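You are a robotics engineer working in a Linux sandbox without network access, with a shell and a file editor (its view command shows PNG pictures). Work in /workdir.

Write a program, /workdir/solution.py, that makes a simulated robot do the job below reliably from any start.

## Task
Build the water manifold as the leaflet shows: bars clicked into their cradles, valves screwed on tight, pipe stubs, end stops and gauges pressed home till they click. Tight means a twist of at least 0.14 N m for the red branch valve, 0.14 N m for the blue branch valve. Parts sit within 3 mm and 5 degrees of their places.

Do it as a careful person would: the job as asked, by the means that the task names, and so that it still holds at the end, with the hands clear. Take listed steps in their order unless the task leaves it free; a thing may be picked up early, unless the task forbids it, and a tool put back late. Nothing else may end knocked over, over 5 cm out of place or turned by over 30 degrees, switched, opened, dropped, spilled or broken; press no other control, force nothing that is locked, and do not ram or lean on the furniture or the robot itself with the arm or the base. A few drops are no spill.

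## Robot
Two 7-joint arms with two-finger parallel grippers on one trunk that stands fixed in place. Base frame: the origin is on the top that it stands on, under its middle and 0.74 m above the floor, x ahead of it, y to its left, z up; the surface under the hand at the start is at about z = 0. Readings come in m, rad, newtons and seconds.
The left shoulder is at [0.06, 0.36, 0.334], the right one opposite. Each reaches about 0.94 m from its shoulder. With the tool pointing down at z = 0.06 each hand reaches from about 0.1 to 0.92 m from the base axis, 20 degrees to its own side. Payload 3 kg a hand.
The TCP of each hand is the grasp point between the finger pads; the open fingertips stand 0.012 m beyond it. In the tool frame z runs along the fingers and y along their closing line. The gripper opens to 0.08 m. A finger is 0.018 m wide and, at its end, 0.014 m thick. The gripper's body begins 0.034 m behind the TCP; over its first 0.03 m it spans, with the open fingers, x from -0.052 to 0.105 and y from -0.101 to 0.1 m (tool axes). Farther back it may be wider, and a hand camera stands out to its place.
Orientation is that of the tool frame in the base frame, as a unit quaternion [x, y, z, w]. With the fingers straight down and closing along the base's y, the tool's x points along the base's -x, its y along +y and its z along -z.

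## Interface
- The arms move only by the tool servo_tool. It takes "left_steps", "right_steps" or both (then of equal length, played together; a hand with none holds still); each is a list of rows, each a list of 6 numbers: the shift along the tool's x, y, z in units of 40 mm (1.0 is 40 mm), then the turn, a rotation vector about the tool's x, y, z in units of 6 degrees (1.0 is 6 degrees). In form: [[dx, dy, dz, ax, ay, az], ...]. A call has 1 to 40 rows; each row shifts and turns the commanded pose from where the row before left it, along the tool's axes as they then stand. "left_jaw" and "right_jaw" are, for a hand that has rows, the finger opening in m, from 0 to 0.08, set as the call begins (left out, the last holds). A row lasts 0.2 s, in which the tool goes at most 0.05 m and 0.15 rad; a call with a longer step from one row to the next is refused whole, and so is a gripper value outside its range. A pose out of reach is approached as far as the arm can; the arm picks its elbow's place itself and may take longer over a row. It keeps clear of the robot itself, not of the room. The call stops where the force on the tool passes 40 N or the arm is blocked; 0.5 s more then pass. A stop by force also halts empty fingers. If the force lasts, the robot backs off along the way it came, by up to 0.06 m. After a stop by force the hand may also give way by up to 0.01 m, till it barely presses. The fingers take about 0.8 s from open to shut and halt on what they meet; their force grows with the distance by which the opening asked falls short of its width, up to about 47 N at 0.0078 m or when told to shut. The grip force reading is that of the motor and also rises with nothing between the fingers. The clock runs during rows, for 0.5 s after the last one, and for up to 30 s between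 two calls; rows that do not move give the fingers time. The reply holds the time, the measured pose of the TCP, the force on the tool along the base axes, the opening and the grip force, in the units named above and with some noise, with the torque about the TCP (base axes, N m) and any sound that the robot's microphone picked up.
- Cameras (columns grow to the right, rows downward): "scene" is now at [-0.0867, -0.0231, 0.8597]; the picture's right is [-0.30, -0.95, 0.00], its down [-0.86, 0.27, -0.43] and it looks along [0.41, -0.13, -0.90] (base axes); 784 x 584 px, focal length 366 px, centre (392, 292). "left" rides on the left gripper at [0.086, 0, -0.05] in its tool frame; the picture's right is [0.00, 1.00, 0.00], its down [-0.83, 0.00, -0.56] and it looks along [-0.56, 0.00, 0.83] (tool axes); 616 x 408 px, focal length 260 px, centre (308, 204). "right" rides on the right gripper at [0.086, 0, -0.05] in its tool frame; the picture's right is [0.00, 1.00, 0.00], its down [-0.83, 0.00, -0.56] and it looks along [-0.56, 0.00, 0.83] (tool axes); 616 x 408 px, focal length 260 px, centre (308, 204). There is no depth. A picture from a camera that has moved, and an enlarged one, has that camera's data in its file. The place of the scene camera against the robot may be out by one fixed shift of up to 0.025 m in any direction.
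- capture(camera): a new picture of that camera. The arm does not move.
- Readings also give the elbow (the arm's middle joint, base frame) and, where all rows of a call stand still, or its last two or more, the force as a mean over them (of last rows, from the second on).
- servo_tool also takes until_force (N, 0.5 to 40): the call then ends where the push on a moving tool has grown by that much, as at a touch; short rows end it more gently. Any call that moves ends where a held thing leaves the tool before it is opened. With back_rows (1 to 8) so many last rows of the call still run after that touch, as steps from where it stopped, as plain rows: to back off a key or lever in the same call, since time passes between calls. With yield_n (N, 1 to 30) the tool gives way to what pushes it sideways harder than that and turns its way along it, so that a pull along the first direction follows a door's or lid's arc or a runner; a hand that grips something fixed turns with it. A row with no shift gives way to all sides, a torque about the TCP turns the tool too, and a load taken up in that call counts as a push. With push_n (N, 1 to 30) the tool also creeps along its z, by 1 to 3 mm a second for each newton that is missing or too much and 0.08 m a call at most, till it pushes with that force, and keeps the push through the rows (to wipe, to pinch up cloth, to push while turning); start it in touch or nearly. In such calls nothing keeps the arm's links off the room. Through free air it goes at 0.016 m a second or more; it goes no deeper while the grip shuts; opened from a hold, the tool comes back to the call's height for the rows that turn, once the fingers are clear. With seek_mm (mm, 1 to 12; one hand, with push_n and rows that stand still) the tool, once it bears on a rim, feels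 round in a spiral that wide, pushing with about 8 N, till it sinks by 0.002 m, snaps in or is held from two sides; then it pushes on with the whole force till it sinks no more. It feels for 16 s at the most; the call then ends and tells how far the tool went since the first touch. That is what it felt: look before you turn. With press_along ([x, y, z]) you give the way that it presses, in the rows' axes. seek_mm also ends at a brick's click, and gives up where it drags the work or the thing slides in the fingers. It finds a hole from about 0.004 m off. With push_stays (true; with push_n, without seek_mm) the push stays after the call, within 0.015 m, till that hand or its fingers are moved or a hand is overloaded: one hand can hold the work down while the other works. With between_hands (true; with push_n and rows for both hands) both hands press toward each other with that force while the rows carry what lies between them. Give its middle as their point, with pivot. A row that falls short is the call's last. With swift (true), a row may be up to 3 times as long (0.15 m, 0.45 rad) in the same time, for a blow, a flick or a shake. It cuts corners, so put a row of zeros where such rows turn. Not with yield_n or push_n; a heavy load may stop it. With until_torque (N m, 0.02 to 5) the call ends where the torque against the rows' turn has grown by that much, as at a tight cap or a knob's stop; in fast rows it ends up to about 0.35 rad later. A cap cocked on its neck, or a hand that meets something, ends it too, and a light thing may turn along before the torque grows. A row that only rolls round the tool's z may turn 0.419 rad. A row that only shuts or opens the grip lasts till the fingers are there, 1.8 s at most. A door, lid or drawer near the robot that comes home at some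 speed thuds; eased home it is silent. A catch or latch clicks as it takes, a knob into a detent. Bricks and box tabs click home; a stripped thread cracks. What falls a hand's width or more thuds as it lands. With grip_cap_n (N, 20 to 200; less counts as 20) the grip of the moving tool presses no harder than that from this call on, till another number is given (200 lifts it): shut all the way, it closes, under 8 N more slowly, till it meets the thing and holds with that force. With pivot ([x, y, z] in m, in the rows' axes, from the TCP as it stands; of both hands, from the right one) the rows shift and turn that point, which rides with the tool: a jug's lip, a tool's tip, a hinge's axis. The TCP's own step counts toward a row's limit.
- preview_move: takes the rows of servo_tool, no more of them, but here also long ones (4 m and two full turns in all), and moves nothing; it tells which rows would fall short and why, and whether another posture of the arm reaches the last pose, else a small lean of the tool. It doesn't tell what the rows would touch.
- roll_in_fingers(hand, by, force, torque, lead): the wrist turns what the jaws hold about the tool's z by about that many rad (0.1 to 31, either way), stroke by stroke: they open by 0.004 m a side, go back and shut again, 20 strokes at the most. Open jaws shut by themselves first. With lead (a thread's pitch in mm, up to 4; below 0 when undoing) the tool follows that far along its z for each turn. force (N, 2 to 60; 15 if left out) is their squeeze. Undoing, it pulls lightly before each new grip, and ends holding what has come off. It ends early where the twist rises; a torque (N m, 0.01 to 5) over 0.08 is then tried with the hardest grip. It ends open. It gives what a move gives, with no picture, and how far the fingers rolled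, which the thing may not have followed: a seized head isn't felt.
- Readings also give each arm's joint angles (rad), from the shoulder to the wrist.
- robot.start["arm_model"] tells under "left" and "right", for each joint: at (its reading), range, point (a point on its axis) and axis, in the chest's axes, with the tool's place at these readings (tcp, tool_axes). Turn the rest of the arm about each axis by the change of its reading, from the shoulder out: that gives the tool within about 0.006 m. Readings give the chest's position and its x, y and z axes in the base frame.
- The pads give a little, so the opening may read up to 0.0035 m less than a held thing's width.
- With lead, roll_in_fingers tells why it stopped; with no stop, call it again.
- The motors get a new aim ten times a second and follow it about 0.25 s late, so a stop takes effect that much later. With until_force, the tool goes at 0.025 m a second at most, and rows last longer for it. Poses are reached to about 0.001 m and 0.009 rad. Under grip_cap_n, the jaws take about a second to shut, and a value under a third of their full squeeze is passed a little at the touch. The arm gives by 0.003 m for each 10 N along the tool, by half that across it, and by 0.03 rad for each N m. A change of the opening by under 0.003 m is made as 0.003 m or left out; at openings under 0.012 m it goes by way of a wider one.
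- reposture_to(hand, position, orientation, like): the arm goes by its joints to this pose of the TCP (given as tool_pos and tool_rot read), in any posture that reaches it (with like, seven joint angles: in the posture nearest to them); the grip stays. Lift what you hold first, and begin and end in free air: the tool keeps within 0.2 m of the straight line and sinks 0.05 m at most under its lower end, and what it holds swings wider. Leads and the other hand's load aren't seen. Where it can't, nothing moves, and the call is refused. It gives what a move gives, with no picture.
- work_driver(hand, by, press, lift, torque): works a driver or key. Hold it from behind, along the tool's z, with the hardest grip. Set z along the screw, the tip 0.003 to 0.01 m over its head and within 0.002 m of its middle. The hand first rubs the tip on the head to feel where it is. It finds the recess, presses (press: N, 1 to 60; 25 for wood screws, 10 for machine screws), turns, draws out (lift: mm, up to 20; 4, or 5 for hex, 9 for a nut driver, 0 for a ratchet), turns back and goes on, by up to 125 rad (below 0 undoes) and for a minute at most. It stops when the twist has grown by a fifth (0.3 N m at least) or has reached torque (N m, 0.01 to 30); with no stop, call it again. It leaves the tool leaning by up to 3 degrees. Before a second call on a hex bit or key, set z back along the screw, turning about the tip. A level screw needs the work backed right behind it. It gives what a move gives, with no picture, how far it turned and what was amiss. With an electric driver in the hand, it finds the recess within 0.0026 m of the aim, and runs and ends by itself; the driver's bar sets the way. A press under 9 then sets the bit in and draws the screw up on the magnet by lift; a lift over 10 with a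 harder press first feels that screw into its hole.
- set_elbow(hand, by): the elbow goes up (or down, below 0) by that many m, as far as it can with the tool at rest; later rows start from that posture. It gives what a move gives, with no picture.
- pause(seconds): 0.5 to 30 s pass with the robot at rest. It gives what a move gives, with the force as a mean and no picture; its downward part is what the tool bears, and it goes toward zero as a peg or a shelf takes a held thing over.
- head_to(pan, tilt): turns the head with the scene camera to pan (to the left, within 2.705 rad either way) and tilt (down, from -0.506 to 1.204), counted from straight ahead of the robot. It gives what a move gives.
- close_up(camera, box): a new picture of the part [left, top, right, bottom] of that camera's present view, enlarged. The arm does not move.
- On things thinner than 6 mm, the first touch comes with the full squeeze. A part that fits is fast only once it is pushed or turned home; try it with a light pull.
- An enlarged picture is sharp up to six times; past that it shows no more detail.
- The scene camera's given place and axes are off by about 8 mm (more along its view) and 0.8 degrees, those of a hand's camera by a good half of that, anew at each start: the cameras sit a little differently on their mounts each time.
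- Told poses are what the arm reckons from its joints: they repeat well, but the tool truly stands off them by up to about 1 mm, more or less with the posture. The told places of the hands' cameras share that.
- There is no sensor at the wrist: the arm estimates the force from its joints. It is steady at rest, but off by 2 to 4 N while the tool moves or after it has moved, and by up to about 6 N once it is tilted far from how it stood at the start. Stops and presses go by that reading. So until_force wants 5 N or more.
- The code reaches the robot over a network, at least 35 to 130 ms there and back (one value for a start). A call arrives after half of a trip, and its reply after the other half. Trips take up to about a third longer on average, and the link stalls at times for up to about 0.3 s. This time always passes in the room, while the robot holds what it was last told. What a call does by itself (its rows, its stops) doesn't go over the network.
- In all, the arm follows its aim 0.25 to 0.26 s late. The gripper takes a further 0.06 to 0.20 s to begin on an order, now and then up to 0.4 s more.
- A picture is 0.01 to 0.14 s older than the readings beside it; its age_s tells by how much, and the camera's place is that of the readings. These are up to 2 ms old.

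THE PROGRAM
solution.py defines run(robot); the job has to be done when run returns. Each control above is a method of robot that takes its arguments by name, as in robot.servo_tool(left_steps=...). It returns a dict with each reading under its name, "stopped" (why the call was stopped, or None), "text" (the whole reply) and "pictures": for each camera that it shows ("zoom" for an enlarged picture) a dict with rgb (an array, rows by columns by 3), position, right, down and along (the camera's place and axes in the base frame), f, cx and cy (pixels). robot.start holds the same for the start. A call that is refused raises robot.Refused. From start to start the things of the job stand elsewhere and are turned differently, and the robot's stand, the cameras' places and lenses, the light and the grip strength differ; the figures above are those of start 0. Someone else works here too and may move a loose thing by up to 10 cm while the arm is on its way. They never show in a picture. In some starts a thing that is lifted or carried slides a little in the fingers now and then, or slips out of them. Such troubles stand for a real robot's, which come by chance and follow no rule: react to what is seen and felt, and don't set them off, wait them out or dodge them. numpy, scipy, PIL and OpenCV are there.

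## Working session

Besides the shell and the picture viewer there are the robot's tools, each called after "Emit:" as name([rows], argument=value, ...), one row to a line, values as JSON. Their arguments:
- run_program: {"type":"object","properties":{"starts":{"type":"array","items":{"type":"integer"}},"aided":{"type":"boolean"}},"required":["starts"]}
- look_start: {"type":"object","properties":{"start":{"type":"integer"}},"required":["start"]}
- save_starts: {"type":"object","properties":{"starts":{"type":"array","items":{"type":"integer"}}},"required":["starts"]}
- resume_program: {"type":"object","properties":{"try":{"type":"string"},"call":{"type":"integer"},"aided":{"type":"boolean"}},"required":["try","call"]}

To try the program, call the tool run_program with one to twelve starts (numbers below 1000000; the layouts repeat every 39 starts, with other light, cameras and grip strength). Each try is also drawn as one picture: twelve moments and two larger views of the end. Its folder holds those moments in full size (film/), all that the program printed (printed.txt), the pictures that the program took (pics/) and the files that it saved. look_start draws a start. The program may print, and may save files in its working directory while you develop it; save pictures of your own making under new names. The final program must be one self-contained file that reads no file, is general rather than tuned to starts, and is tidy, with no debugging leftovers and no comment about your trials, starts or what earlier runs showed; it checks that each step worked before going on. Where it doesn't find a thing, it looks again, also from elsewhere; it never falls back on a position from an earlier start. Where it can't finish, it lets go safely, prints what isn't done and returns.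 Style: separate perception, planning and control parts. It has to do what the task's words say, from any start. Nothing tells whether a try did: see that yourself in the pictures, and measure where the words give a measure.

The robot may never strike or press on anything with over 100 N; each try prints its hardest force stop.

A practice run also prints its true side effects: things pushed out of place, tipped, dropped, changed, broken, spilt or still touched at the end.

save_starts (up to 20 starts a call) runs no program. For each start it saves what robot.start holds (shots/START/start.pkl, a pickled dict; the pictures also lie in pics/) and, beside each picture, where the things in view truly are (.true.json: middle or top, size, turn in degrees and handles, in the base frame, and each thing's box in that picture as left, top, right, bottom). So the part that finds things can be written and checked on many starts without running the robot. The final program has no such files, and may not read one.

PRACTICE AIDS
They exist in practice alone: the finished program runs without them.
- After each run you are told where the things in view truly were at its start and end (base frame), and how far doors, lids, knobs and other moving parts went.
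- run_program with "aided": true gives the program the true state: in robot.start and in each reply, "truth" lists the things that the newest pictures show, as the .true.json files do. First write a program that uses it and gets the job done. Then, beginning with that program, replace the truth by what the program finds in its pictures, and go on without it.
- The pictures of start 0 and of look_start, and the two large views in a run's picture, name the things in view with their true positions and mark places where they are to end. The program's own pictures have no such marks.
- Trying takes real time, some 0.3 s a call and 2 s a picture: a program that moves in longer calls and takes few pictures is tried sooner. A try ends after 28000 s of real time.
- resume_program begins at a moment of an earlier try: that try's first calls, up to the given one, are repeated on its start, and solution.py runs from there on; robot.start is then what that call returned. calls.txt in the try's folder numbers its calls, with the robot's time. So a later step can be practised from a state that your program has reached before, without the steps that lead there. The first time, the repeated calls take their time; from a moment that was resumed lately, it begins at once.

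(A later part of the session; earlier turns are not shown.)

```bash
cd /workdir && grep -nE "#" solution.py | grep -iE "start [0-9]|trial|earlier run|run [0-9]|seen in|was seen|tried" | head; grep -nE "print\(" solution.py | head -40; sed -n 1,60p solution.py
```

```text
735:# By how much a new guess must outdo what was seen before.
2997:        print("Not done: " + ", ".join(undone) if undone or not self.places else "The manifold is built.")
3005:        print(f"The work had to stop: {trouble}")
"""Builds the water manifold of the leaflet with a two-armed robot."""
import functools
import itertools
from collections import Counter
from dataclasses import dataclass, replace

import cv2
import numpy as np
from scipy.spatial import ConvexHull, KDTree
from scipy.spatial.transform import Rotation

MM = 0.001
DEG = np.pi / 180
HANDS = ("left", "right")
EX, EY, EZ = np.eye(3)
ALL_ROUND = np.arange(24) * 15 * DEG


def other(hand):
    return HANDS[hand == "left"]


# ======================================================================================
# Geometry
# ======================================================================================

def without(things, thing):
    return [t for t in things if t is not thing]


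def unit(v):
    v = np.asarray(v, float)
    return v / np.maximum(np.linalg.norm(v, axis=-1, keepdims=True), 1e-12)


def wrap(angle):
    return (angle + np.pi) % (2 * np.pi) - np.pi


def rot(axis, angle):
    """Rotation matrices about one unit axis, for one angle or an array of them."""
    k = np.array([[0, -axis[2], axis[1]], [axis[2], 0, -axis[0]], [-axis[1], axis[0], 0]])
    a = np.asarray(angle, float)[..., None, None]
    return np.eye(3) + np.sin(a) * k + (1 - np.cos(a)) * (k @ k)


def frame(R=np.eye(3), p=(0, 0, 0)):
    """4 x 4 poses from rotations and positions."""
    R, p = np.asarray(R, float), np.asarray(p, float)
    T = np.zeros(np.broadcast_shapes(R.shape[:-2], p.shape[:-1]) + (4, 4))
    T[..., :3, :3], T[..., :3, 3], T[..., 3, 3] = R, p, 1
    return T


def shift(x=0.0, y=0.0, z=0.0):
    return frame(p=(x, y, z))


def spin(axis, angle, point=(0, 0, 0)):
    """Poses that turn about the line through a point."""
```

```bash
cd /workdir && grep -c shove solution.py; mkdir -p dev/keep/src_shove && cp src/*.py dev/keep/src_shove/ && cp /tmp/src_048/*.py src/ && cat src/*.py | cmp - solution.py && echo src_matches_solution; python3 dev/lint.py; echo lint_done; for d in runs/050_*; do echo "$d: $(grep -E 'Not done|is built|had to stop' $d/printed.txt | tail -1)"; done
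```

```text
0
src_matches_solution
lint_done
runs/050_start112: The manifold is built.
runs/050_start113: The manifold is built.
runs/050_start114: The manifold is built.
runs/050_start115: The manifold is built.
runs/050_start116: The manifold is built.
runs/050_start117: The manifold is built.
runs/050_start118: The manifold is built.
runs/050_start119: The manifold is built.
runs/050_start120: The manifold is built.
runs/050_start121: Not done: blue long stub, end stop, gauge
runs/050_start122: The manifold is built.
runs/050_start123: The manifold is built.
```

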